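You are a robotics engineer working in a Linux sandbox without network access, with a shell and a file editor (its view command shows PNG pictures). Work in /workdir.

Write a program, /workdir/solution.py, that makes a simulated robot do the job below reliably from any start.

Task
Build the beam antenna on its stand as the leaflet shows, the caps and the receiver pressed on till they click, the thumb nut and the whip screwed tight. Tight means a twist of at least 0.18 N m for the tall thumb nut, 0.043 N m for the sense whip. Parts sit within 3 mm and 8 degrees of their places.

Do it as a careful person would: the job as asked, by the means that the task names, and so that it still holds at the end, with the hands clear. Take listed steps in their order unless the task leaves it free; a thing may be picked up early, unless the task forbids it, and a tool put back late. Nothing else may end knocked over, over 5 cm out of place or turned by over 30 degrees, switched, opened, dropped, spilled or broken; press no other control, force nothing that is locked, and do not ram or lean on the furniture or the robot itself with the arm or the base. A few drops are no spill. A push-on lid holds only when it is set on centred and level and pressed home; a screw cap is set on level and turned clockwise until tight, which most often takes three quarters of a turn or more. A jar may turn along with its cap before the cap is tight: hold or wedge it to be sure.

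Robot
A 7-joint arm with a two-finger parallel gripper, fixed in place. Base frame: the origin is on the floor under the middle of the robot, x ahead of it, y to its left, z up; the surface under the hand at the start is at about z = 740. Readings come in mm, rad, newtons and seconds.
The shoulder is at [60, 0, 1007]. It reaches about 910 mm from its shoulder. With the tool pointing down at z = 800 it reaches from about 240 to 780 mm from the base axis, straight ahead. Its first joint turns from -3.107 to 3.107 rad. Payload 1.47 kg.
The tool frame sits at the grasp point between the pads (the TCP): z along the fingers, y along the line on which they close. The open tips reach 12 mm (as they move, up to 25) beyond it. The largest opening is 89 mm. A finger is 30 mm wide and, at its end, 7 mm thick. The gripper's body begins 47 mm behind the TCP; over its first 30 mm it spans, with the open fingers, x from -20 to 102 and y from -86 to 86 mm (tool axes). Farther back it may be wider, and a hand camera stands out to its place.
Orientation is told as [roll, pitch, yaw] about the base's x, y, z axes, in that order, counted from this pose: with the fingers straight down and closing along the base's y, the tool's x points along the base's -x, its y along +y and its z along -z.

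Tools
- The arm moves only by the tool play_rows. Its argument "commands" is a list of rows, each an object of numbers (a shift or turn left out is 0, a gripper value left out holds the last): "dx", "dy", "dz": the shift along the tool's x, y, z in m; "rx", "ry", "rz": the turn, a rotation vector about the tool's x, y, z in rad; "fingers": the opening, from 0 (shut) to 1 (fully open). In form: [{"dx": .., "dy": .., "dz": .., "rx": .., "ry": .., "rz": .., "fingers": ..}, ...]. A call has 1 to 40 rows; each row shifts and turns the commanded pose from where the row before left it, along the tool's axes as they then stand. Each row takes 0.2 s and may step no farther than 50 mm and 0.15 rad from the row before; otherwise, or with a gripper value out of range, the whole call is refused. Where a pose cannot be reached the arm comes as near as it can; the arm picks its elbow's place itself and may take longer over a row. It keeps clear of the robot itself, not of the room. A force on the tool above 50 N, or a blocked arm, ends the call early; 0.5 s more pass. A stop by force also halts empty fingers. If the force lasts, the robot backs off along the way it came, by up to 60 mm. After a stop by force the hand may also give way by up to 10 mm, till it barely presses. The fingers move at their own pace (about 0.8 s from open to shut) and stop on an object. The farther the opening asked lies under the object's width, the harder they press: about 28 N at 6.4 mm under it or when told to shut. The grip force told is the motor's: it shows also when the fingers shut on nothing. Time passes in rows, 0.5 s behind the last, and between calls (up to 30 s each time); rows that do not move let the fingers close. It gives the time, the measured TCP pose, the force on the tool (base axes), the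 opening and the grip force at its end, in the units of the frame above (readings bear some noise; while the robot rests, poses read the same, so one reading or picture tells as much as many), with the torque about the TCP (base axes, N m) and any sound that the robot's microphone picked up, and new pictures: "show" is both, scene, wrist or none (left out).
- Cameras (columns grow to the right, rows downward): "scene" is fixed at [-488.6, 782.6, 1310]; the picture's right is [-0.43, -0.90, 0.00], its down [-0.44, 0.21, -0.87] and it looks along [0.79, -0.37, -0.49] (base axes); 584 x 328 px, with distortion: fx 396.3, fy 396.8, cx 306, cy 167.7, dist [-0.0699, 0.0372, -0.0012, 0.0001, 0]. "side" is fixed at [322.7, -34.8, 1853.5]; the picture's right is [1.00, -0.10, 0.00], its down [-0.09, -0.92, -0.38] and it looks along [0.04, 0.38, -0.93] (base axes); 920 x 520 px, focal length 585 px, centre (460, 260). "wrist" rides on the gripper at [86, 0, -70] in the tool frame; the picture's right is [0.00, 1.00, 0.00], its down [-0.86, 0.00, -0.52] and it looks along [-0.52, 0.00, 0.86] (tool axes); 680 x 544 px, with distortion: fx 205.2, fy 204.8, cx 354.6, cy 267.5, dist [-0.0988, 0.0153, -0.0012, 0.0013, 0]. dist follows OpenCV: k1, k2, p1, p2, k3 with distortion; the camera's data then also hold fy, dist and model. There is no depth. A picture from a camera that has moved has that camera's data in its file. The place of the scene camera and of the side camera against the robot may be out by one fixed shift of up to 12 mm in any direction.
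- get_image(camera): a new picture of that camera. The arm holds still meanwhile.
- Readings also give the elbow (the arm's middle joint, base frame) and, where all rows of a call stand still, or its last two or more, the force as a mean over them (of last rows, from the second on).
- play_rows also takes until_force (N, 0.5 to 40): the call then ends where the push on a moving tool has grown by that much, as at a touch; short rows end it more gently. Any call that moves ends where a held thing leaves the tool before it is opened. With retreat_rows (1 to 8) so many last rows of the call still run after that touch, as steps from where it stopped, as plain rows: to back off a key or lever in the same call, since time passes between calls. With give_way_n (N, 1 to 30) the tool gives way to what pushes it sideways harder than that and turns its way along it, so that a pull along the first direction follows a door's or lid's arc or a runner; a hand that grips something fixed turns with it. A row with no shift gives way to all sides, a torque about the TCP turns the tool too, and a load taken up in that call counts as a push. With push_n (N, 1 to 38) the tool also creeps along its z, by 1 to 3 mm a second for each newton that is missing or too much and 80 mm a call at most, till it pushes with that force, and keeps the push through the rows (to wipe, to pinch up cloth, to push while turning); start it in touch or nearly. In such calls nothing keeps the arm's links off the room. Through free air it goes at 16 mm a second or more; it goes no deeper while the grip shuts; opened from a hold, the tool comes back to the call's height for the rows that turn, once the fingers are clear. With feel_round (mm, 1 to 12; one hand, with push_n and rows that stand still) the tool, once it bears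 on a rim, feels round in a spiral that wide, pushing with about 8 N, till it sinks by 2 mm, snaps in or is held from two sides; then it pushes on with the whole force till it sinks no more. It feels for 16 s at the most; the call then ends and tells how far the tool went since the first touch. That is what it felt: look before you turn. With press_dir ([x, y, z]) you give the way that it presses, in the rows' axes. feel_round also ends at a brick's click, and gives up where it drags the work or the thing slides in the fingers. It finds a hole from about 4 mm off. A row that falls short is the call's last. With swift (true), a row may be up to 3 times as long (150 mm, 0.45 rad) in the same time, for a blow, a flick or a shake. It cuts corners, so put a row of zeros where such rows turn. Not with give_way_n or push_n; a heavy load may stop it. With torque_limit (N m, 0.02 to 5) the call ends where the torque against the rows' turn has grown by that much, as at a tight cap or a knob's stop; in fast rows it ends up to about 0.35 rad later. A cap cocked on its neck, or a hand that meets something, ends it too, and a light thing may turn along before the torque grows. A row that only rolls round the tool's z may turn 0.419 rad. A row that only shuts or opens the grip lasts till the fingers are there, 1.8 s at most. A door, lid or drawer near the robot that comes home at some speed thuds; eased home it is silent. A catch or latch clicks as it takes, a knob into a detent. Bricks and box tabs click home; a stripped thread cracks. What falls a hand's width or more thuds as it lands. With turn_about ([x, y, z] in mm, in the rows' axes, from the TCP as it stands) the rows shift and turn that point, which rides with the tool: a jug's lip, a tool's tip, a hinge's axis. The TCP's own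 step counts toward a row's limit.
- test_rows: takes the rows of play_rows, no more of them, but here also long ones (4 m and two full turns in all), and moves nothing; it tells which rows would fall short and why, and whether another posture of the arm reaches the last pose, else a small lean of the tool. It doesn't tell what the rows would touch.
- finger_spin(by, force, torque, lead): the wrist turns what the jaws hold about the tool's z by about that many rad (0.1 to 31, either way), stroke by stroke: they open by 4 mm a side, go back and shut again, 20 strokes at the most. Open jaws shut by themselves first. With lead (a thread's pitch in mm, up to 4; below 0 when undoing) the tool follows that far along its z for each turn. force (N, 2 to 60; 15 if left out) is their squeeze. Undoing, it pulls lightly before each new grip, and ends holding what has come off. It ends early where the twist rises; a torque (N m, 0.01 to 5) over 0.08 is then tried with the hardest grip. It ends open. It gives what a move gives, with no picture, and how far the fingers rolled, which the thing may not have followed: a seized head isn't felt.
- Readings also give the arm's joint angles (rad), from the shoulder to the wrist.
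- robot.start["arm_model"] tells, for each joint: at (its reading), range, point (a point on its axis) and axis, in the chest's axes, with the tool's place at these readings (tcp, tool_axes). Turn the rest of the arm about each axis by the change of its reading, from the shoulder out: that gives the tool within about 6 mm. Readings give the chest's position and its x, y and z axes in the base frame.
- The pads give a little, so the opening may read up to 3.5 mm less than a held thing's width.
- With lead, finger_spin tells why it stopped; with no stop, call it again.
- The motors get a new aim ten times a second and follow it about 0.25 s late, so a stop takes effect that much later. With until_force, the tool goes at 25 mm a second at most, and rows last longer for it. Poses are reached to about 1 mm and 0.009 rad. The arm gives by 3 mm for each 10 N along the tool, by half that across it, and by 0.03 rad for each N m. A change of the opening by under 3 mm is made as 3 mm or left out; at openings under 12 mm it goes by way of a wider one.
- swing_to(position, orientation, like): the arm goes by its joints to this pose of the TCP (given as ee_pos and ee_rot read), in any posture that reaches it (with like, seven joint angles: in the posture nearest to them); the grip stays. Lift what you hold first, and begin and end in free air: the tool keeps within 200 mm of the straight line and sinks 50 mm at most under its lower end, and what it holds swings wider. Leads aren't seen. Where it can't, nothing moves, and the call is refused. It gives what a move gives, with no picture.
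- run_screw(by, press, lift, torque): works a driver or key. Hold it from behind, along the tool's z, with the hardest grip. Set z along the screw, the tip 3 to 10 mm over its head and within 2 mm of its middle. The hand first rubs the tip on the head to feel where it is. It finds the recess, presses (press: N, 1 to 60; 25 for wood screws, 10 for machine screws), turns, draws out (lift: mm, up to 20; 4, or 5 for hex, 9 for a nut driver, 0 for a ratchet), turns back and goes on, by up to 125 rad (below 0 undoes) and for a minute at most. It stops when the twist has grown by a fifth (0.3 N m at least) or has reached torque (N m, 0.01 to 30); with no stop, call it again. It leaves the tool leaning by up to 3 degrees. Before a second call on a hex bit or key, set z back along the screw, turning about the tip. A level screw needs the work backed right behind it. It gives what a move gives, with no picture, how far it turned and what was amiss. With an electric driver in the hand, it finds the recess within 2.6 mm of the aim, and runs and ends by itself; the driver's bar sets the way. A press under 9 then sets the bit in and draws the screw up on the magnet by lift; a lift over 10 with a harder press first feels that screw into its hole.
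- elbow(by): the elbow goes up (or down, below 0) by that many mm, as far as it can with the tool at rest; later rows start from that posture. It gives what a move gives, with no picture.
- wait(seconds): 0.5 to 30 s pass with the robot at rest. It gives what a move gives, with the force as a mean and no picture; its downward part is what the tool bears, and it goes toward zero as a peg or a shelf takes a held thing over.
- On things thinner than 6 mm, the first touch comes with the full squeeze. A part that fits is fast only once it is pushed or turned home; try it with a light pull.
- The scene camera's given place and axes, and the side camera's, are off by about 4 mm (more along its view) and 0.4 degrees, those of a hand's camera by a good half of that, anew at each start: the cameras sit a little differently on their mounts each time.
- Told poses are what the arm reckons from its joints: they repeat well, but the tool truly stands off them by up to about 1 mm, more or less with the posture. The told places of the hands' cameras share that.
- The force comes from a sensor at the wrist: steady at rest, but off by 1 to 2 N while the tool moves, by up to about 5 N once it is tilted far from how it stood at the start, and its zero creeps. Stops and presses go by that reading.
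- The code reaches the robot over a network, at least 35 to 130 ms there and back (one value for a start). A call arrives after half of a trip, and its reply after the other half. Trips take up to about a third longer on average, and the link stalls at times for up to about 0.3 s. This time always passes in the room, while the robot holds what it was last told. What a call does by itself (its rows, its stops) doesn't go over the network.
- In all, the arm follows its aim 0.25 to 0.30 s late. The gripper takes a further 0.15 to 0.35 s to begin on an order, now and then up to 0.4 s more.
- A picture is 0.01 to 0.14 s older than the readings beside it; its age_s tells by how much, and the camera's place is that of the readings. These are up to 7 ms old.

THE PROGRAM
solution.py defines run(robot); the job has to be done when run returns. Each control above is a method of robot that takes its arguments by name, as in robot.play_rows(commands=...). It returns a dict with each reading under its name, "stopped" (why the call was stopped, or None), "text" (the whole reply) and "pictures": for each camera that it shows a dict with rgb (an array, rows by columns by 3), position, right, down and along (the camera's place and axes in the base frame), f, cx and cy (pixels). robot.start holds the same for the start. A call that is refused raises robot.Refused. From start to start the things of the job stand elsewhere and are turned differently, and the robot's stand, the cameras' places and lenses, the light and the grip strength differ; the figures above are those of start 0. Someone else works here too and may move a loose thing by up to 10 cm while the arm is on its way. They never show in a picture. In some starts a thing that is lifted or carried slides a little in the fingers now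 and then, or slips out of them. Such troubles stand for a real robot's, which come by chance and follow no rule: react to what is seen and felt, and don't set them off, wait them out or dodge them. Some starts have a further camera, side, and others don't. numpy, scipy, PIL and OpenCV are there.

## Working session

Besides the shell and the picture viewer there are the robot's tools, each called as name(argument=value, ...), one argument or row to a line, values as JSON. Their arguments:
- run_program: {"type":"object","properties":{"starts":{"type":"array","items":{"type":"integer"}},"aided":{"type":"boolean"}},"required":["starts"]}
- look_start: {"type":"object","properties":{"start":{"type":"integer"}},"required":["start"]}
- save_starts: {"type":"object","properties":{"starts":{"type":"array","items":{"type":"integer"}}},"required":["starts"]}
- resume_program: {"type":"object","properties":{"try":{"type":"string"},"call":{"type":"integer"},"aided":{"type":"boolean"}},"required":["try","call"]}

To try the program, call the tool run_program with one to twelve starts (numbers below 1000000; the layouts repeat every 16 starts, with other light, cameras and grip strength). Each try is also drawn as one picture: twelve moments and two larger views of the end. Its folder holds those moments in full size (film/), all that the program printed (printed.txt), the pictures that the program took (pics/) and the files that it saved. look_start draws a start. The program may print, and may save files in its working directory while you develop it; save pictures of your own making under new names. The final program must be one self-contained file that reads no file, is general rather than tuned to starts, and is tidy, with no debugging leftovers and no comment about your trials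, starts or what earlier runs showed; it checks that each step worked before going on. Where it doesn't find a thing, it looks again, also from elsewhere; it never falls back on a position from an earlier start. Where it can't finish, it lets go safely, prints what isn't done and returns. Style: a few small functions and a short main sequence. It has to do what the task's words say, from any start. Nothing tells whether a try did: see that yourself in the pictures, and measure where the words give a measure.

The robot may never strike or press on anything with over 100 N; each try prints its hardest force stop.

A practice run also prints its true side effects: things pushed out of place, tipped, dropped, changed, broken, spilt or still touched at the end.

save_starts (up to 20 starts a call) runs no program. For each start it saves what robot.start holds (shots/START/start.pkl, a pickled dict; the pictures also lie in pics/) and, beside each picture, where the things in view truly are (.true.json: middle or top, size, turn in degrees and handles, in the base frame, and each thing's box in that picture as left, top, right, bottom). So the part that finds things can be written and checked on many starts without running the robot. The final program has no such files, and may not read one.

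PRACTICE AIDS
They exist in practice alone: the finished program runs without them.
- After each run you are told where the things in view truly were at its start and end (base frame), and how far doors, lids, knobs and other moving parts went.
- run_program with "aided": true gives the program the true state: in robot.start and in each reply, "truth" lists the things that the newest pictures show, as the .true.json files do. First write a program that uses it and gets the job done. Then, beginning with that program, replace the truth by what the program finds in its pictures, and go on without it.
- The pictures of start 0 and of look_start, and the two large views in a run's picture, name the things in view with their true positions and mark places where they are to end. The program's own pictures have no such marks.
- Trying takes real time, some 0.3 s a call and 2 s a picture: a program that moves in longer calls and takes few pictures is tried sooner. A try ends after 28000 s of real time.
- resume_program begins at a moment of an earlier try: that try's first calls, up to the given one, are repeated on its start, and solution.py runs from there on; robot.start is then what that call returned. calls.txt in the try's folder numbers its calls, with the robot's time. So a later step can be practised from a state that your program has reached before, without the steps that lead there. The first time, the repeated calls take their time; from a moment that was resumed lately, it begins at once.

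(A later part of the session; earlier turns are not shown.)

run_program(
  starts=[60,61,62,63,64,65,66,67,68,69,70,71],
)

```text
start 60: the program ran to its end; ended at 1205 s after 546 calls; force stops 0; side effects: none; picture: runs/043_start60/film.png
truly, at the start (base frame, mm): antenna boom middle [376.0, -86.0, 759.0], turned -91.0 degrees; blue antenna element middle [519.0, -448.0, 747.0], turned -151.0 degrees; red antenna element middle [310.0, -444.0, 747.0], turned -9.0 degrees; orange antenna element middle [605.0, -455.0, 747.0], turned -177.0 degrees; yellow antenna element middle [283.0, -201.0, 747.0], turned -36.0 degrees; green antenna element middle [555.0, -264.0, 747.0], turned -117.0 degrees; purple antenna element middle [397.0, -413.0, 747.0], turned -15.0 degrees; tall thumb nut middle [427.0, 163.0, 751.0], turned -35.0 degrees; push cap middle [433.0, 267.0, 747.0], turned 106.0 degrees; push cap middle [380.0, 211.0, 747.0], turned -70.0 degrees; push cap middle [540.0, 40.0, 747.0], turned 40.0 degrees; push cap middle [364.0, 305.0, 747.0], turned -81.0 degrees; push cap middle [294.0, 241.0, 747.0], turned 122.0 degrees; push cap middle [630.0, -26.0, 747.0], turned 19.0 degrees; signal receiver middle [434.0, 378.0, 756.0], turned 85.0 degrees; sense whip middle [296.0, 158.0, 747.0], turned -37.0 degrees
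truly, at the end (base frame, mm): antenna boom middle [523.0, -43.0, 809.0], turned -90.0 degrees; blue antenna element middle [523.0, 90.0, 813.0], turned -90.0 degrees; red antenna element middle [523.0, 37.0, 813.0], turned 90.0 degrees; orange antenna element middle [523.0, -15.0, 813.0], turned 90.0 degrees; yellow antenna element middle [523.0, -103.0, 813.0], turned -90.0 degrees; green antenna element middle [523.0, -169.0, 813.0], turned -90.0 degrees; purple antenna element middle [524.0, -235.0, 813.0], turned 90.0 degrees; tall thumb nut middle [523.0, -60.0, 823.0], turned 48.0 degrees; push cap middle [523.0, -103.0, 828.0], turned 108.0 degrees; push cap middle [523.0, 38.0, 828.0], turned -70.0 degrees; push cap middle [523.0, -15.0, 828.0], turned 145.0 degrees; push cap middle [524.0, -235.0, 828.0], turned -81.0 degrees; push cap middle [524.0, -169.0, 828.0], turned 92.0 degrees; push cap middle [523.0, 91.0, 828.0], turned 78.0 degrees; signal receiver middle [523.0, 145.0, 831.0], turned -89.0 degrees; sense whip middle [523.0, 154.0, 875.0], turned -115.0 degrees
Starting the step anew: [call 187 grasp step 4] the fingers missed the orange element
Starting the step anew: [call 222 carry step 4] stopped in row 4: the held thing left the tool; the commanded pose is now the measured one
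The antenna is built.
calls 546 looks 90 sim 1205s real 1576s cpu 129s

start 61: the program ran to its end; ended at 1057 s after 510 calls; force stops 0; side effects: none; picture: runs/043_start61/film.png
truly, at the start (base frame, mm): antenna boom middle [272.0, 109.0, 759.0], turned -94.0 degrees; blue antenna element middle [537.0, -319.0, 747.0], turned 18.0 degrees; red antenna element middle [322.0, -356.0, 747.0], turned 11.0 degrees; orange antenna element middle [802.0, -317.0, 747.0], turned -100.0 degrees; yellow antenna element middle [482.0, -164.0, 747.0], turned -98.0 degrees; green antenna element middle [609.0, -184.0, 747.0], turned 3.0 degrees; purple antenna element middle [457.0, -287.0, 747.0], turned 3.0 degrees; tall thumb nut middle [433.0, 425.0, 751.0], turned -138.0 degrees; push cap middle [382.0, 341.0, 747.0], turned -39.0 degrees; push cap middle [503.0, 158.0, 747.0], turned -81.0 degrees; push cap middle [672.0, 382.0, 747.0], turned 173.0 degrees; push cap middle [459.0, 308.0, 747.0], turned -74.0 degrees; push cap middle [435.0, 359.0, 747.0], turned 102.0 degrees; push cap middle [325.0, 121.0, 747.0], turned 179.0 degrees; signal receiver middle [612.0, 258.0, 756.0], turned -85.0 degrees; sense whip middle [515.0, 221.0, 747.0], turned -91.0 degrees
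truly, at the end (base frame, mm): antenna boom middle [523.0, 56.0, 809.0], turned -90.0 degrees; blue antenna element middle [523.0, 190.0, 813.0], turned -90.0 degrees; red antenna element middle [523.0, 138.0, 813.0], turned 90.0 degrees; orange antenna element middle [523.0, 84.0, 813.0], turned -90.0 degrees; yellow antenna element middle [523.0, -4.0, 813.0], turned 90.0 degrees; green antenna element middle [523.0, -69.0, 813.0], turned 90.0 degrees; purple antenna element middle [523.0, -135.0, 813.0], turned 90.0 degrees; tall thumb nut middle [523.0, 40.0, 823.0], turned 32.0 degrees; push cap middle [523.0, -70.0, 828.0], turned -39.0 degrees; push cap middle [523.0, 190.0, 828.0], turned 175.0 degrees; push cap middle [523.0, 137.0, 828.0], turned -133.0 degrees; push cap middle [523.0, -4.0, 828.0], turned -89.0 degrees; push cap middle [522.0, -136.0, 828.0], turned 72.0 degrees; push cap middle [523.0, 84.0, 828.0], turned 134.0 degrees; signal receiver middle [523.0, 244.0, 831.0], turned -90.0 degrees; sense whip middle [523.0, 253.0, 875.0], turned 82.0 degrees
The antenna is built.
calls 510 looks 74 sim 1057s real 1421s cpu 82s

start 62: the program ran to its end; ended at 1048 s after 510 calls; force stops 0; side effects: none; picture: runs/043_start62/film.png
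truly, at the start (base frame, mm): antenna boom middle [350.0, 20.0, 759.0], turned -91.0 degrees; blue antenna element middle [424.0, -173.0, 747.0], turned 7.0 degrees; red antenna element middle [291.0, -306.0, 747.0], turned -169.0 degrees; orange antenna element middle [631.0, -98.0, 747.0], turned 175.0 degrees; yellow antenna element middle [523.0, -121.0, 747.0], turned 47.0 degrees; green antenna element middle [684.0, -375.0, 747.0], turned -4.0 degrees; purple antenna element middle [457.0, -385.0, 747.0], turned -139.0 degrees; tall thumb nut middle [558.0, 191.0, 751.0], turned 128.0 degrees; push cap middle [654.0, 396.0, 747.0], turned 0.0 degrees; push cap middle [285.0, 181.0, 747.0], turned 45.0 degrees; push cap middle [401.0, 200.0, 747.0], turned 79.0 degrees; push cap middle [380.0, 371.0, 747.0], turned 57.0 degrees; push cap middle [500.0, 288.0, 747.0], turned 8.0 degrees; push cap middle [349.0, 452.0, 747.0], turned 86.0 degrees; signal receiver middle [531.0, 438.0, 760.0], turned 10.0 degrees; sense whip middle [445.0, 387.0, 747.0], turned 107.0 degrees
truly, at the end (base frame, mm): antenna boom middle [523.0, 56.0, 809.0], turned -90.0 degrees; blue antenna element middle [522.0, 190.0, 813.0], turned 90.0 degrees; red antenna element middle [523.0, 137.0, 813.0], turned -90.0 degrees; orange antenna element middle [523.0, 84.0, 813.0], turned 90.0 degrees; yellow antenna element middle [523.0, -4.0, 813.0], turned 90.0 degrees; green antenna element middle [524.0, -70.0, 813.0], turned -90.0 degrees; purple antenna element middle [524.0, -136.0, 813.0], turned -90.0 degrees; tall thumb nut middle [523.0, 40.0, 823.0], turned 152.0 degrees; push cap middle [523.0, 137.0, 828.0], turned 1.0 degrees; push cap middle [523.0, -4.0, 828.0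], turned 45.0 degrees; push cap middle [523.0, 190.0, 828.0], turned -26.0 degrees; push cap middle [523.0, -70.0, 828.0], turned 57.0 degrees; push cap middle [523.0, 84.0, 828.0], turned -52.0 degrees; push cap middle [524.0, -136.0, 828.0], turned 55.0 degrees; signal receiver middle [522.0, 244.0, 831.0], turned -90.0 degrees; sense whip middle [522.0, 253.0, 875.0], turned 126.0 degrees
The antenna is built.
calls 510 looks 70 sim 1048s real 1450s cpu 80s

start 63: the program ran to its end; ended at 1152 s after 550 calls; force stops 0; side effects: none; picture: runs/043_start63/film.png
truly, at the start (base frame, mm): antenna boom middle [330.0, -182.0, 759.0], turned 90.0 degrees; blue antenna element middle [480.0, -481.0, 747.0], turned -164.0 degrees; red antenna element middle [353.0, -491.0, 747.0], turned 151.0 degrees; orange antenna element middle [647.0, -525.0, 747.0], turned -157.0 degrees; yellow antenna element middle [441.0, -356.0, 747.0], turned -85.0 degrees; green antenna element middle [750.0, -385.0, 747.0], turned -112.0 degrees; purple antenna element middle [561.0, -277.0, 747.0], turned -82.0 degrees; tall thumb nut middle [622.0, -6.0, 751.0], turned -6.0 degrees; push cap middle [391.0, 273.0, 747.0], turned 38.0 degrees; push cap middle [674.0, 302.0, 747.0], turned -67.0 degrees; push cap middle [293.0, 200.0, 747.0], turned 13.0 degrees; push cap middle [470.0, 188.0, 747.0], turned 43.0 degrees; push cap middle [491.0, 89.0, 747.0], turned 46.0 degrees; push cap middle [583.0, 89.0, 747.0], turned -162.0 degrees; signal receiver middle [657.0, 168.0, 756.0], turned 79.0 degrees; sense whip middle [315.0, 82.0, 747.0], turned 66.0 degrees
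truly, at the end (base frame, mm): antenna boom middle [523.0, -93.0, 809.0], turned -90.0 degrees; blue antenna element middle [522.0, 41.0, 813.0], turned -89.0 degrees; red antenna element middle [522.0, -12.0, 813.0], turned 91.0 degrees; orange antenna element middle [523.0, -65.0, 813.0], turned -89.0 degrees; yellow antenna element middle [523.0, -153.0, 813.0], turned -90.0 degrees; green antenna element middle [524.0, -219.0, 813.0], turned -90.0 degrees; purple antenna element middle [524.0, -285.0, 813.0], turned 91.0 degrees; tall thumb nut middle [523.0, -110.0, 823.0], turned 173.0 degrees; push cap middle [524.0, -219.0, 828.0], turned 39.0 degrees; push cap middle [524.0, -285.0, 828.0], turned -66.0 degrees; push cap middle [523.0, -153.0, 828.0], turned -16.0 degrees; push cap middle [522.0, -12.0, 828.0], turned 44.0 degrees; push cap middle [523.0, -65.0, 828.0], turned 46.0 degrees; push cap middle [522.0, 41.0, 828.0], turned 108.0 degrees; signal receiver middle [522.0, 95.0, 831.0], turned -90.0 degrees; sense whip middle [522.0, 104.0, 875.0], turned -115.0 degrees
Starting the step anew: [call 469 grasp step 14] something is in the way of the receiver
The antenna is built.
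calls 550 looks 84 sim 1152s real 1555s cpu 121s

start 64: the program ran to its end; ended at 1245 s after 632 calls; force stops 0; side effects: none; picture: runs/043_start64/film.png
truly, at the start (base frame, mm): antenna boom middle [298.0, 303.0, 759.0], turned 140.0 degrees; blue antenna element middle [842.0, 338.0, 747.0], turned 47.0 degrees; red antenna element middle [537.0, 80.0, 747.0], turned 77.0 degrees; orange antenna element middle [598.0, 211.0, 747.0], turned 46.0 degrees; yellow antenna element middle [619.0, 133.0, 747.0], turned 45.0 degrees; green antenna element middle [740.0, 178.0, 747.0], turned -106.0 degrees; purple antenna element middle [628.0, 342.0, 747.0], turned -71.0 degrees; tall thumb nut middle [269.0, 614.0, 751.0], turned -128.0 degrees; push cap middle [100.0, 777.0, 747.0], turned 60.0 degrees; push cap middle [100.0, 712.0, 747.0], turned 67.0 degrees; push cap middle [6.0, 534.0, 747.0], turned -44.0 degrees; push cap middle [347.0, 686.0, 747.0], turned 165.0 degrees; push cap middle [185.0, 605.0, 747.0], turned 64.0 degrees; push cap middle [242.0, 499.0, 747.0], turned 162.0 degrees; signal receiver middle [273.0, 432.0, 756.0], turned -162.0 degrees; sense whip middle [332.0, 611.0, 747.0], turned -153.0 degrees
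truly, at the end (base frame, mm): antenna boom middle [436.0, 444.0, 809.0], turned -44.0 degrees; blue antenna element middle [340.0, 537.0, 813.0], turned 136.0 degrees; red antenna element middle [377.0, 501.0, 813.0], turned 136.0 degrees; orange antenna element middle [416.0, 464.0, 813.0], turned 136.0 degrees; yellow antenna element middle [479.0, 403.0, 813.0], turned 136.0 degrees; green antenna element middle [527.0, 357.0, 813.0], turned -44.0 degrees; purple antenna element middle [574.0, 311.0, 813.0], turned -44.0 degrees; tall thumb nut middle [447.0, 433.0, 823.0], turned 1.0 degrees; push cap middle [574.0, 311.0, 828.0], turned 61.0 degrees; push cap middle [416.0, 464.0, 828.0], turned -81.0 degrees; push cap middle [527.0, 357.0, 828.0], turned -21.0 degrees; push cap middle [378.0, 501.0, 828.0], turned 1.0 degrees; push cap middle [479.0, 403.0, 828.0], turned 65.0 degrees; push cap middle [340.0, 537.0, 828.0], turned 102.0 degrees; signal receiver middle [301.0, 575.0, 831.0], turned -44.0 degrees; sense whip middle [294.0, 581.0, 875.0], turned 46.0 degrees
Starting the step anew: [call 580 carry step 15] stopped in row 5: the held thing left the tool; the commanded pose is now the measured one
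The antenna is built.
calls 632 looks 86 sim 1245s real 1640s cpu 106s

start 65: the program ran to its end; ended at 1116 s after 528 calls; force stops 0; side effects: none; picture: runs/043_start65/film.png
truly, at the start (base frame, mm): antenna boom middle [343.0, 107.0, 759.0], turned -91.0 degrees; blue antenna element middle [508.0, -281.0, 747.0], turned -180.0 degrees; red antenna element middle [277.0, -250.0, 747.0], turned 170.0 degrees; orange antenna element middle [388.0, -24.0, 747.0], turned -1.0 degrees; yellow antenna element middle [593.0, -311.0, 747.0], turned -140.0 degrees; green antenna element middle [549.0, -103.0, 747.0], turned -63.0 degrees; purple antenna element middle [390.0, -250.0, 747.0], turned -18.0 degrees; tall thumb nut middle [423.0, 131.0, 751.0], turned -83.0 degrees; push cap middle [516.0, 228.0, 747.0], turned 87.0 degrees; push cap middle [285.0, 91.0, 747.0], turned -78.0 degrees; push cap middle [390.0, 280.0, 747.0], turned -149.0 degrees; push cap middle [525.0, 296.0, 747.0], turned 83.0 degrees; push cap middle [448.0, 282.0, 747.0], turned -142.0 degrees; push cap middle [726.0, 323.0, 747.0], turned -9.0 degrees; signal receiver middle [483.0, 519.0, 756.0], turned 52.0 degrees; sense whip middle [302.0, 363.0, 747.0], turned 159.0 degrees
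truly, at the end (base frame, mm): antenna boom middle [524.0, 56.0, 809.0], turned -90.0 degrees; blue antenna element middle [525.0, 190.0, 813.0], turned 90.0 degrees; red antenna element middle [524.0, 137.0, 813.0], turned -90.0 degrees; orange antenna element middle [524.0, 84.0, 813.0], turned 90.0 degrees; yellow antenna element middle [523.0, -4.0, 813.0], turned -90.0 degrees; green antenna element middle [523.0, -70.0, 813.0], turned -90.0 degrees; purple antenna element middle [523.0, -136.0, 813.0], turned 90.0 degrees; tall thumb nut middle [523.0, 41.0, 823.0], turned -129.0 degrees; push cap middle [524.0, 137.0, 828.0], turned 146.0 degrees; push cap middle [523.0, -70.0, 828.0], turned -138.0 degrees; push cap middle [523.0, -4.0, 828.0], turned -149.0 degrees; push cap middle [524.0, 190.0, 828.0], turned 23.0 degrees; push cap middle [524.0, 84.0, 828.0], turned -171.0 degrees; push cap middle [523.0, -136.0, 828.0], turned -174.0 degrees; signal receiver middle [525.0, 244.0, 831.0], turned -90.0 degrees; sense whip middle [525.0, 253.0, 875.0], turned 111.0 degrees
Starting the step anew: [call 31 carry step 0] stopped in row 5: the held thing left the tool; the commanded pose is now the measured one
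The antenna is built.
calls 528 looks 84 sim 1116s real 1512s cpu 100s

start 66: the program ran to its end; ended at 1156 s after 573 calls; force stops 0; side effects: none; picture: runs/043_start66/film.png
truly, at the start (base frame, mm): antenna boom middle [308.0, -55.0, 759.0], turned -94.0 degrees; blue antenna element middle [469.0, -472.0, 747.0], turned -9.0 degrees; red antenna element middle [389.0, -517.0, 747.0], turned -13.0 degrees; orange antenna element middle [569.0, -203.0, 747.0], turned -109.0 degrees; yellow antenna element middle [417.0, -163.0, 747.0], turned -6.0 degrees; green antenna element middle [629.0, -373.0, 747.0], turned 5.0 degrees; purple antenna element middle [371.0, -335.0, 747.0], turned 93.0 degrees; tall thumb nut middle [632.0, 80.0, 751.0], turned 82.0 degrees; push cap middle [477.0, 313.0, 747.0], turned 34.0 degrees; push cap middle [472.0, 155.0, 747.0], turned -61.0 degrees; push cap middle [372.0, 217.0, 747.0], turned -128.0 degrees; push cap middle [676.0, 152.0, 747.0], turned -52.0 degrees; push cap middle [507.0, 41.0, 747.0], turned 180.0 degrees; push cap middle [360.0, 61.0, 747.0], turned -151.0 degrees; signal receiver middle [396.0, 336.0, 756.0], turned -98.0 degrees; sense whip middle [712.0, 228.0, 747.0], turned -31.0 degrees
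truly, at the end (base frame, mm): antenna boom middle [523.0, -44.0, 809.0], turned -90.0 degrees; blue antenna element middle [522.0, 90.0, 813.0], turned 90.0 degrees; red antenna element middle [522.0, 37.0, 813.0], turned 91.0 degrees; orange antenna element middle [523.0, -16.0, 813.0], turned -89.0 degrees; yellow antenna element middle [524.0, -104.0, 813.0], turned 90.0 degrees; green antenna element middle [524.0, -170.0, 813.0], turned 90.0 degrees; purple antenna element middle [524.0, -236.0, 813.0], turned 90.0 degrees; tall thumb nut middle [523.0, -60.0, 823.0], turned -76.0 degrees; push cap middle [524.0, -236.0, 828.0], turned 34.0 degrees; push cap middle [522.0, 90.0, 828.0], turned 164.0 degrees; push cap middle [524.0, -170.0, 828.0], turned -157.0 degrees; push cap middle [523.0, -16.0, 828.0], turned -67.0 degrees; push cap middle [523.0, -104.0, 828.0], turned 139.0 degrees; push cap middle [522.0, 37.0, 828.0], turned 134.0 degrees; signal receiver middle [522.0, 144.0, 831.0], turned -89.0 degrees; sense whip middle [522.0, 153.0, 875.0], turned -138.0 degrees
Starting the step anew: [call 127 carry step 1] the held thing left the tool; the commanded pose is now the measured one
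Starting the step anew: [call 180 carry step 1] the held thing left the tool; the commanded pose is now the measured one
The antenna is built.
calls 573 looks 94 sim 1156s real 1608s cpu 119s

start 67: the program ran to its end; ended at 1120 s after 552 calls; force stops 0; side effects: none; picture: runs/043_start67/film.png
truly, at the start (base frame, mm): antenna boom middle [316.0, 240.0, 759.0], turned -44.0 degrees; blue antenna element middle [691.0, 176.0, 747.0], turned -14.0 degrees; red antenna element middle [524.0, -32.0, 747.0], turned -134.0 degrees; orange antenna element middle [526.0, 222.0, 747.0], turned 3.0 degrees; yellow antenna element middle [383.0, 87.0, 747.0], turned 66.0 degrees; green antenna element middle [465.0, 157.0, 747.0], turned 39.0 degrees; purple antenna element middle [672.0, -18.0, 747.0], turned 82.0 degrees; tall thumb nut middle [139.0, 344.0, 751.0], turned -167.0 degrees; push cap middle [356.0, 557.0, 747.0], turned 32.0 degrees; push cap middle [148.0, 736.0, 747.0], turned -10.0 degrees; push cap middle [-3.0, 465.0, 747.0], turned 73.0 degrees; push cap middle [307.0, 595.0, 747.0], turned 117.0 degrees; push cap middle [296.0, 537.0, 747.0], turned -129.0 degrees; push cap middle [380.0, 463.0, 747.0], turned -96.0 degrees; signal receiver middle [91.0, 601.0, 756.0], turned 94.0 degrees; sense whip middle [148.0, 526.0, 747.0], turned 25.0 degrees
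truly, at the end (base frame, mm): antenna boom middle [435.0, 374.0, 809.0], turned -45.0 degrees; blue antenna element middle [340.0, 469.0, 813.0], turned -45.0 degrees; red antenna element middle [378.0, 432.0, 813.0], turned -45.0 degrees; orange antenna element middle [415.0, 394.0, 813.0], turned -45.0 degrees; yellow antenna element middle [478.0, 332.0, 813.0], turned 135.0 degrees; green antenna element middle [525.0, 286.0, 813.0], turned 135.0 degrees; purple antenna element middle [572.0, 240.0, 813.0], turned 135.0 degrees; tall thumb nut middle [447.0, 363.0, 823.0], turned 62.0 degrees; push cap middle [340.0, 468.0, 828.0], turned -13.0 degrees; push cap middle [525.0, 286.0, 828.0], turned -26.0 degrees; push cap middle [572.0, 240.0, 828.0], turned 43.0 degrees; push cap middle [415.0, 394.0, 828.0], turned 118.0 degrees; push cap middle [378.0, 431.0, 828.0], turned 96.0 degrees; push cap middle [478.0, 332.0, 828.0], turned -155.0 degrees; signal receiver middle [301.0, 506.0, 831.0], turned -44.0 degrees; sense whip middle [295.0, 513.0, 875.0], turned 162.0 degrees
Starting the step anew: [call 153 grasp step 1] the fingers missed the thumb nut
The antenna is built.
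calls 552 looks 84 sim 1120s real 1510s cpu 100s

start 68: the program ran to its end; ended at 1041 s after 502 calls; force stops 0; side effects: none; picture: runs/043_start68/film.png
truly, at the start (base frame, mm): antenna boom middle [393.0, 53.0, 759.0], turned 95.0 degrees; blue antenna element middle [533.0, -124.0, 747.0], turned 142.0 degrees; red antenna element middle [301.0, -432.0, 747.0], turned 26.0 degrees; orange antenna element middle [699.0, -268.0, 747.0], turned -80.0 degrees; yellow antenna element middle [435.0, -320.0, 747.0], turned -15.0 degrees; green antenna element middle [526.0, -340.0, 747.0], turned 16.0 degrees; purple antenna element middle [321.0, -121.0, 747.0], turned -7.0 degrees; tall thumb nut middle [325.0, 157.0, 751.0], turned -63.0 degrees; push cap middle [294.0, 495.0, 747.0], turned -42.0 degrees; push cap middle [317.0, -8.0, 747.0], turned -73.0 degrees; push cap middle [522.0, 184.0, 747.0], turned -22.0 degrees; push cap middle [441.0, 311.0, 747.0], turned -2.0 degrees; push cap middle [569.0, 188.0, 747.0], turned 37.0 degrees; push cap middle [294.0, 315.0, 747.0], turned 172.0 degrees; signal receiver middle [510.0, 275.0, 756.0], turned -123.0 degrees; sense whip middle [508.0, 529.0, 747.0], turned 40.0 degrees
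truly, at the end (base frame, mm): antenna boom middle [523.0, 56.0, 809.0], turned -90.0 degrees; blue antenna element middle [524.0, 190.0, 813.0], turned 90.0 degrees; red antenna element middle [524.0, 137.0, 813.0], turned 90.0 degrees; orange antenna element middle [523.0, 84.0, 813.0], turned -90.0 degrees; yellow antenna element middle [523.0, -4.0, 813.0], turned 90.0 degrees; green antenna element middle [522.0, -70.0, 813.0], turned 89.0 degrees; purple antenna element middle [522.0, -136.0, 813.0], turned 89.0 degrees; tall thumb nut middle [523.0, 40.0, 823.0], turned -11.0 degrees; push cap middle [522.0, -136.0, 828.0], turned -73.0 degrees; push cap middle [523.0, 84.0, 828.0], turned -104.0 degrees; push cap middle [524.0, 190.0, 828.0], turned -66.0 degrees; push cap middle [524.0, 137.0, 828.0], turned -2.0 degrees; push cap middle [523.0, -4.0, 828.0], turned 67.0 degrees; push cap middle [522.0, -70.0, 828.0], turned 171.0 degrees; signal receiver middle [525.0, 244.0, 831.0], turned -90.0 degrees; sense whip middle [525.0, 253.0, 875.0], turned 136.0 degrees
The antenna is built.
calls 502 looks 70 sim 1041s real 1440s cpu 83s

start 69: the program ran to its end; ended at 1087 s after 535 calls; force stops 0; side effects: none; picture: runs/043_start69/film.png
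truly, at the start (base frame, mm): antenna boom middle [347.0, -30.0, 759.0], turned 80.0 degrees; blue antenna element middle [544.0, -191.0, 747.0], turned -92.0 degrees; red antenna element middle [309.0, -390.0, 747.0], turned 24.0 degrees; orange antenna element middle [804.0, -197.0, 747.0], turned 132.0 degrees; yellow antenna element middle [417.0, -391.0, 747.0], turned 167.0 degrees; green antenna element middle [627.0, -350.0, 747.0], turned -176.0 degrees; purple antenna element middle [521.0, -106.0, 747.0], turned 53.0 degrees; tall thumb nut middle [369.0, 472.0, 751.0], turned -85.0 degrees; push cap middle [345.0, 553.0, 747.0], turned -115.0 degrees; push cap middle [402.0, 356.0, 747.0], turned 130.0 degrees; push cap middle [557.0, 209.0, 747.0], turned 24.0 degrees; push cap middle [556.0, 287.0, 747.0], turned 101.0 degrees; push cap middle [620.0, 374.0, 747.0], turned -169.0 degrees; push cap middle [643.0, 466.0, 747.0], turned 177.0 degrees; signal receiver middle [429.0, 297.0, 758.0], turned -39.0 degrees; sense whip middle [550.0, 479.0, 747.0], turned -167.0 degrees
truly, at the end (base frame, mm): antenna boom middle [523.0, 56.0, 809.0], turned -91.0 degrees; blue antenna element middle [525.0, 190.0, 813.0], turned -91.0 degrees; red antenna element middle [524.0, 137.0, 813.0], turned 90.0 degrees; orange antenna element middle [524.0, 84.0, 813.0], turned -90.0 degrees; yellow antenna element middle [523.0, -4.0, 813.0], turned -90.0 degrees; green antenna element middle [522.0, -70.0, 813.0], turned -91.0 degrees; purple antenna element middle [522.0, -137.0, 813.0], turned 89.0 degrees; tall thumb nut middle [523.0, 40.0, 823.0], turned 34.0 degrees; push cap middle [521.0, -136.0, 828.0], turned -145.0 degrees; push cap middle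 [524.0, 84.0, 828.0], turned 100.0 degrees; push cap middle [524.0, 137.0, 828.0], turned 23.0 degrees; push cap middle [525.0, 190.0, 828.0], turned 115.0 degrees; push cap middle [523.0, -4.0, 828.0], turned 176.0 degrees; push cap middle [522.0, -70.0, 828.0], turned 176.0 degrees; signal receiver middle [525.0, 244.0, 831.0], turned -90.0 degrees; sense whip middle [525.0, 253.0, 875.0], turned 160.0 degrees
The antenna is built.
calls 535 looks 72 sim 1087s real 1513s cpu 86s

start 70: the program ran to its end; ended at 1055 s after 523 calls; force stops 0; side effects: none; picture: runs/043_start70/film.png
truly, at the start (base frame, mm): antenna boom middle [306.0, 233.0, 759.0], turned 130.0 degrees; blue antenna element middle [808.0, 297.0, 747.0], turned 52.0 degrees; red antenna element middle [611.0, 156.0, 747.0], turned -139.0 degrees; orange antenna element middle [406.0, 250.0, 747.0], turned 40.0 degrees; yellow antenna element middle [569.0, 107.0, 747.0], turned 43.0 degrees; green antenna element middle [533.0, 353.0, 747.0], turned -175.0 degrees; purple antenna element middle [676.0, 244.0, 747.0], turned -159.0 degrees; tall thumb nut middle [269.0, 703.0, 751.0], turned 65.0 degrees; push cap middle [3.0, 619.0, 747.0], turned -158.0 degrees; push cap middle [175.0, 775.0, 747.0], turned 70.0 degrees; push cap middle [476.0, 500.0, 747.0], turned -65.0 degrees; push cap middle [258.0, 390.0, 747.0], turned -150.0 degrees; push cap middle [95.0, 393.0, 747.0], turned -10.0 degrees; push cap middle [265.0, 509.0, 747.0], turned 51.0 degrees; signal receiver middle [162.0, 646.0, 760.0], turned -44.0 degrees; sense whip middle [66.0, 666.0, 747.0], turned -64.0 degrees
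truly, at the end (base frame, mm): antenna boom middle [365.0, 446.0, 809.0], turned -45.0 degrees; blue antenna element middle [271.0, 541.0, 813.0], turned 135.0 degrees; red antenna element middle [308.0, 503.0, 813.0], turned -45.0 degrees; orange antenna element middle [346.0, 465.0, 813.0], turned -45.0 degrees; yellow antenna element middle [408.0, 403.0, 813.0], turned 135.0 degrees; green antenna element middle [455.0, 357.0, 813.0], turned 135.0 degrees; purple antenna element middle [502.0, 310.0, 813.0], turned 135.0 degrees; tall thumb nut middle [377.0, 434.0, 823.0], turned -160.0 degrees; push cap middle [501.0, 310.0, 828.0], turned -158.0 degrees; push cap middle [345.0, 465.0, 828.0], turned 26.0 degrees; push cap middle [308.0, 503.0, 828.0], turned -110.0 degrees; push cap middle [270.0, 540.0, 828.0], turned 60.0 degrees; push cap middle [455.0, 357.0, 828.0], turned -10.0 degrees; push cap middle [408.0, 403.0, 828.0], turned 96.0 degrees; signal receiver middle [232.0, 578.0, 831.0], turned -45.0 degrees; sense whip middle [226.0, 585.0, 875.0], turned -178.0 degrees
The antenna is built.
calls 523 looks 70 sim 1055s real 1525s cpu 88s

start 71: the program ran to its end; ended at 1203 s after 577 calls; force stops 0; side effects: none; picture: runs/043_start71/film.png
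truly, at the start (base frame, mm): antenna boom middle [338.0, 228.0, 759.0], turned -47.0 degrees; blue antenna element middle [535.0, 270.0, 747.0], turned -24.0 degrees; red antenna element middle [496.0, 132.0, 747.0], turned 42.0 degrees; orange antenna element middle [726.0, 195.0, 747.0], turned 45.0 degrees; yellow antenna element middle [798.0, 286.0, 747.0], turned 70.0 degrees; green antenna element middle [698.0, 68.0, 747.0], turned -170.0 degrees; purple antenna element middle [561.0, -24.0, 747.0], turned 91.0 degrees; tall thumb nut middle [255.0, 243.0, 751.0], turned 33.0 degrees; push cap middle [89.0, 423.0, 747.0], turned 45.0 degrees; push cap middle [260.0, 403.0, 747.0], turned -123.0 degrees; push cap middle [259.0, 482.0, 747.0], turned -132.0 degrees; push cap middle [-94.0, 607.0, 747.0], turned -43.0 degrees; push cap middle [44.0, 519.0, 747.0], turned -144.0 degrees; push cap middle [361.0, 539.0, 747.0], turned -61.0 degrees; signal receiver middle [66.0, 666.0, 760.0], turned 1.0 degrees; sense whip middle [-1.0, 591.0, 747.0], turned -176.0 degrees
truly, at the end (base frame, mm): antenna boom middle [401.0, 409.0, 809.0], turned -45.0 degrees; blue antenna element middle [306.0, 504.0, 813.0], turned -45.0 degrees; red antenna element middle [344.0, 467.0, 813.0], turned 135.0 degrees; orange antenna element middle [381.0, 429.0, 813.0], turned 135.0 degrees; yellow antenna element middle [443.0, 367.0, 813.0], turned 135.0 degrees; green antenna element middle [490.0, 320.0, 813.0], turned 135.0 degrees; purple antenna element middle [537.0, 274.0, 813.0], turned 135.0 degrees; tall thumb nut middle [412.0, 398.0, 823.0], turned -133.0 degrees; push cap middle [343.0, 467.0, 828.0], turned 31.0 degrees; push cap middle [381.0, 429.0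, 828.0], turned -108.0 degrees; push cap middle [306.0, 504.0, 828.0], turned -42.0 degrees; push cap middle [536.0, 274.0, 828.0], turned -73.0 degrees; push cap middle [490.0, 320.0, 828.0], turned -145.0 degrees; push cap middle [443.0, 367.0, 828.0], turned -47.0 degrees; signal receiver middle [268.0, 542.0, 831.0], turned -45.0 degrees; sense whip middle [261.0, 549.0, 875.0], turned -86.0 degrees
Starting the step anew: [call 358 grasp step 9] the fingers missed the cap
The antenna is built.
calls 577 looks 84 sim 1203s real 1573s cpu 102s
```

```bash
cd /workdir; wc -l src/*; python3 dev/summ.py 043 | head -120
```

```text
  139 src/1_shapes.py
  145 src/2_kit.py
  371 src/3_vision.py
  186 src/4_arm.py
  175 src/5_plan.py
  424 src/6_job.py
 1440 total
043_start60 restaged 5 snapN 10,10,10,9,10,10 ['snap55.6'] tq 4 retries {} carr:0.24(cap@49) inseA:0.41(stand@505) inspA:0.46(stand@510) insp:0.36(cap@433)
043_start61 restaged 7 snapN 8,8,8,9,8,8 ['snap55.7'] tq 4 retries {'orange@223': 2} carr:0.27(cap@440) inseA:0.49(stand@171) inspA:0.52(stand@474) insp:0.39(cap@455)
043_start62 restaged 7 snapN 8,9,9,9,10,10 ['snap55.6'] tq 4 retries {} carr:0.19(cap@80) inseA:0.44(stand@161) inspA:0.47(stand@177) insp:0.28(cap@453)
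043_start63 restaged 8 snapN 9,8,9,8,8,9 ['refused@139', 'snap55.5'] tq 4 retries {'orange@225': 2, 'yellow@243': 4, 'green@265': 2} carr:0.28(cap@312) inseA:0.49(stand@255) inspA:0.53(stand@461) insp:0.32(cap@461)
043_start64 restaged 9 snapN 8,8,9,8,9,9 ['snap55.2'] tq 4 retries {'boom@163': 18, 'purple@328': 9} carr:0.14(cap@66) inseA:0.44(stand@227) inspA:0.48(stand@243) insp:0.30(cap@543)
043_start65 restaged 6 snapN 8,9,10,8,9,11 ['thud@31', 'snap56.8'] tq 4 retries {'boom@154': 2, 'red@218': 2, 'green@272': 2, 'purple@290': 2, 'receiver@470': 2} carr:0.21(cap@455) inseA:0.46(stand@184) inspA:0.42(stand@492) insp:0.38(cap@390)
043_start66 restaged 8 snapN 10,8,8,8,8,10 ['thud@127', 'thud@180', 'snap55.7'] tq 4 retries {'blue@251': 2, 'green@321': 2} carr:0.23(cap@502) inseA:0.49(stand@235) inspA:0.53(stand@251) insp:0.39(cap@519)
043_start67 restaged 8 snapN 9,8,8,9,8,9 ['snap55.8'] tq 4 retries {'yellow@273': 4, 'green@295': 2} carr:0.22(cap@451) inseA:0.48(stand@285) inspA:0.53(stand@497) insp:0.34(cap@439)
043_start68 restaged 7 snapN 9,8,7,9,9,10 ['snap55.6'] tq 4 retries {'green@249': 2, 'purple@267': 2} carr:0.17(receiver@461) inseA:0.45(stand@489) inspA:0.49(stand@449) insp:0.26(cap@449)
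043_start69 restaged 8 snapN 8,9,8,8,9,9 ['snap55.7'] tq 4 retries {'green@265': 2} carr:0.04(cap@68) inseA:0.45(stand@522) inspA:0.45(stand@499) insp:0.32(cap@478)
043_start70 restaged 7 snapN 9,8,10,10,11,9 ['snap55.7'] tq 4 retries {'green@245': 2, 'cap@431': 2} carr:-0.05(cap@65) inseA:0.48(stand@510) inspA:0.54(stand@177) insp:0.34(cap@340)
043_start71 restaged 8 snapN 9,8,9,8,10,8 ['snap55.6'] tq 4 retries {'orange@227': 6, 'green@270': 9} carr:0.30(cap@450) inseA:0.44(stand@265) inspA:0.47(stand@525) insp:0.23(cap@525)
```

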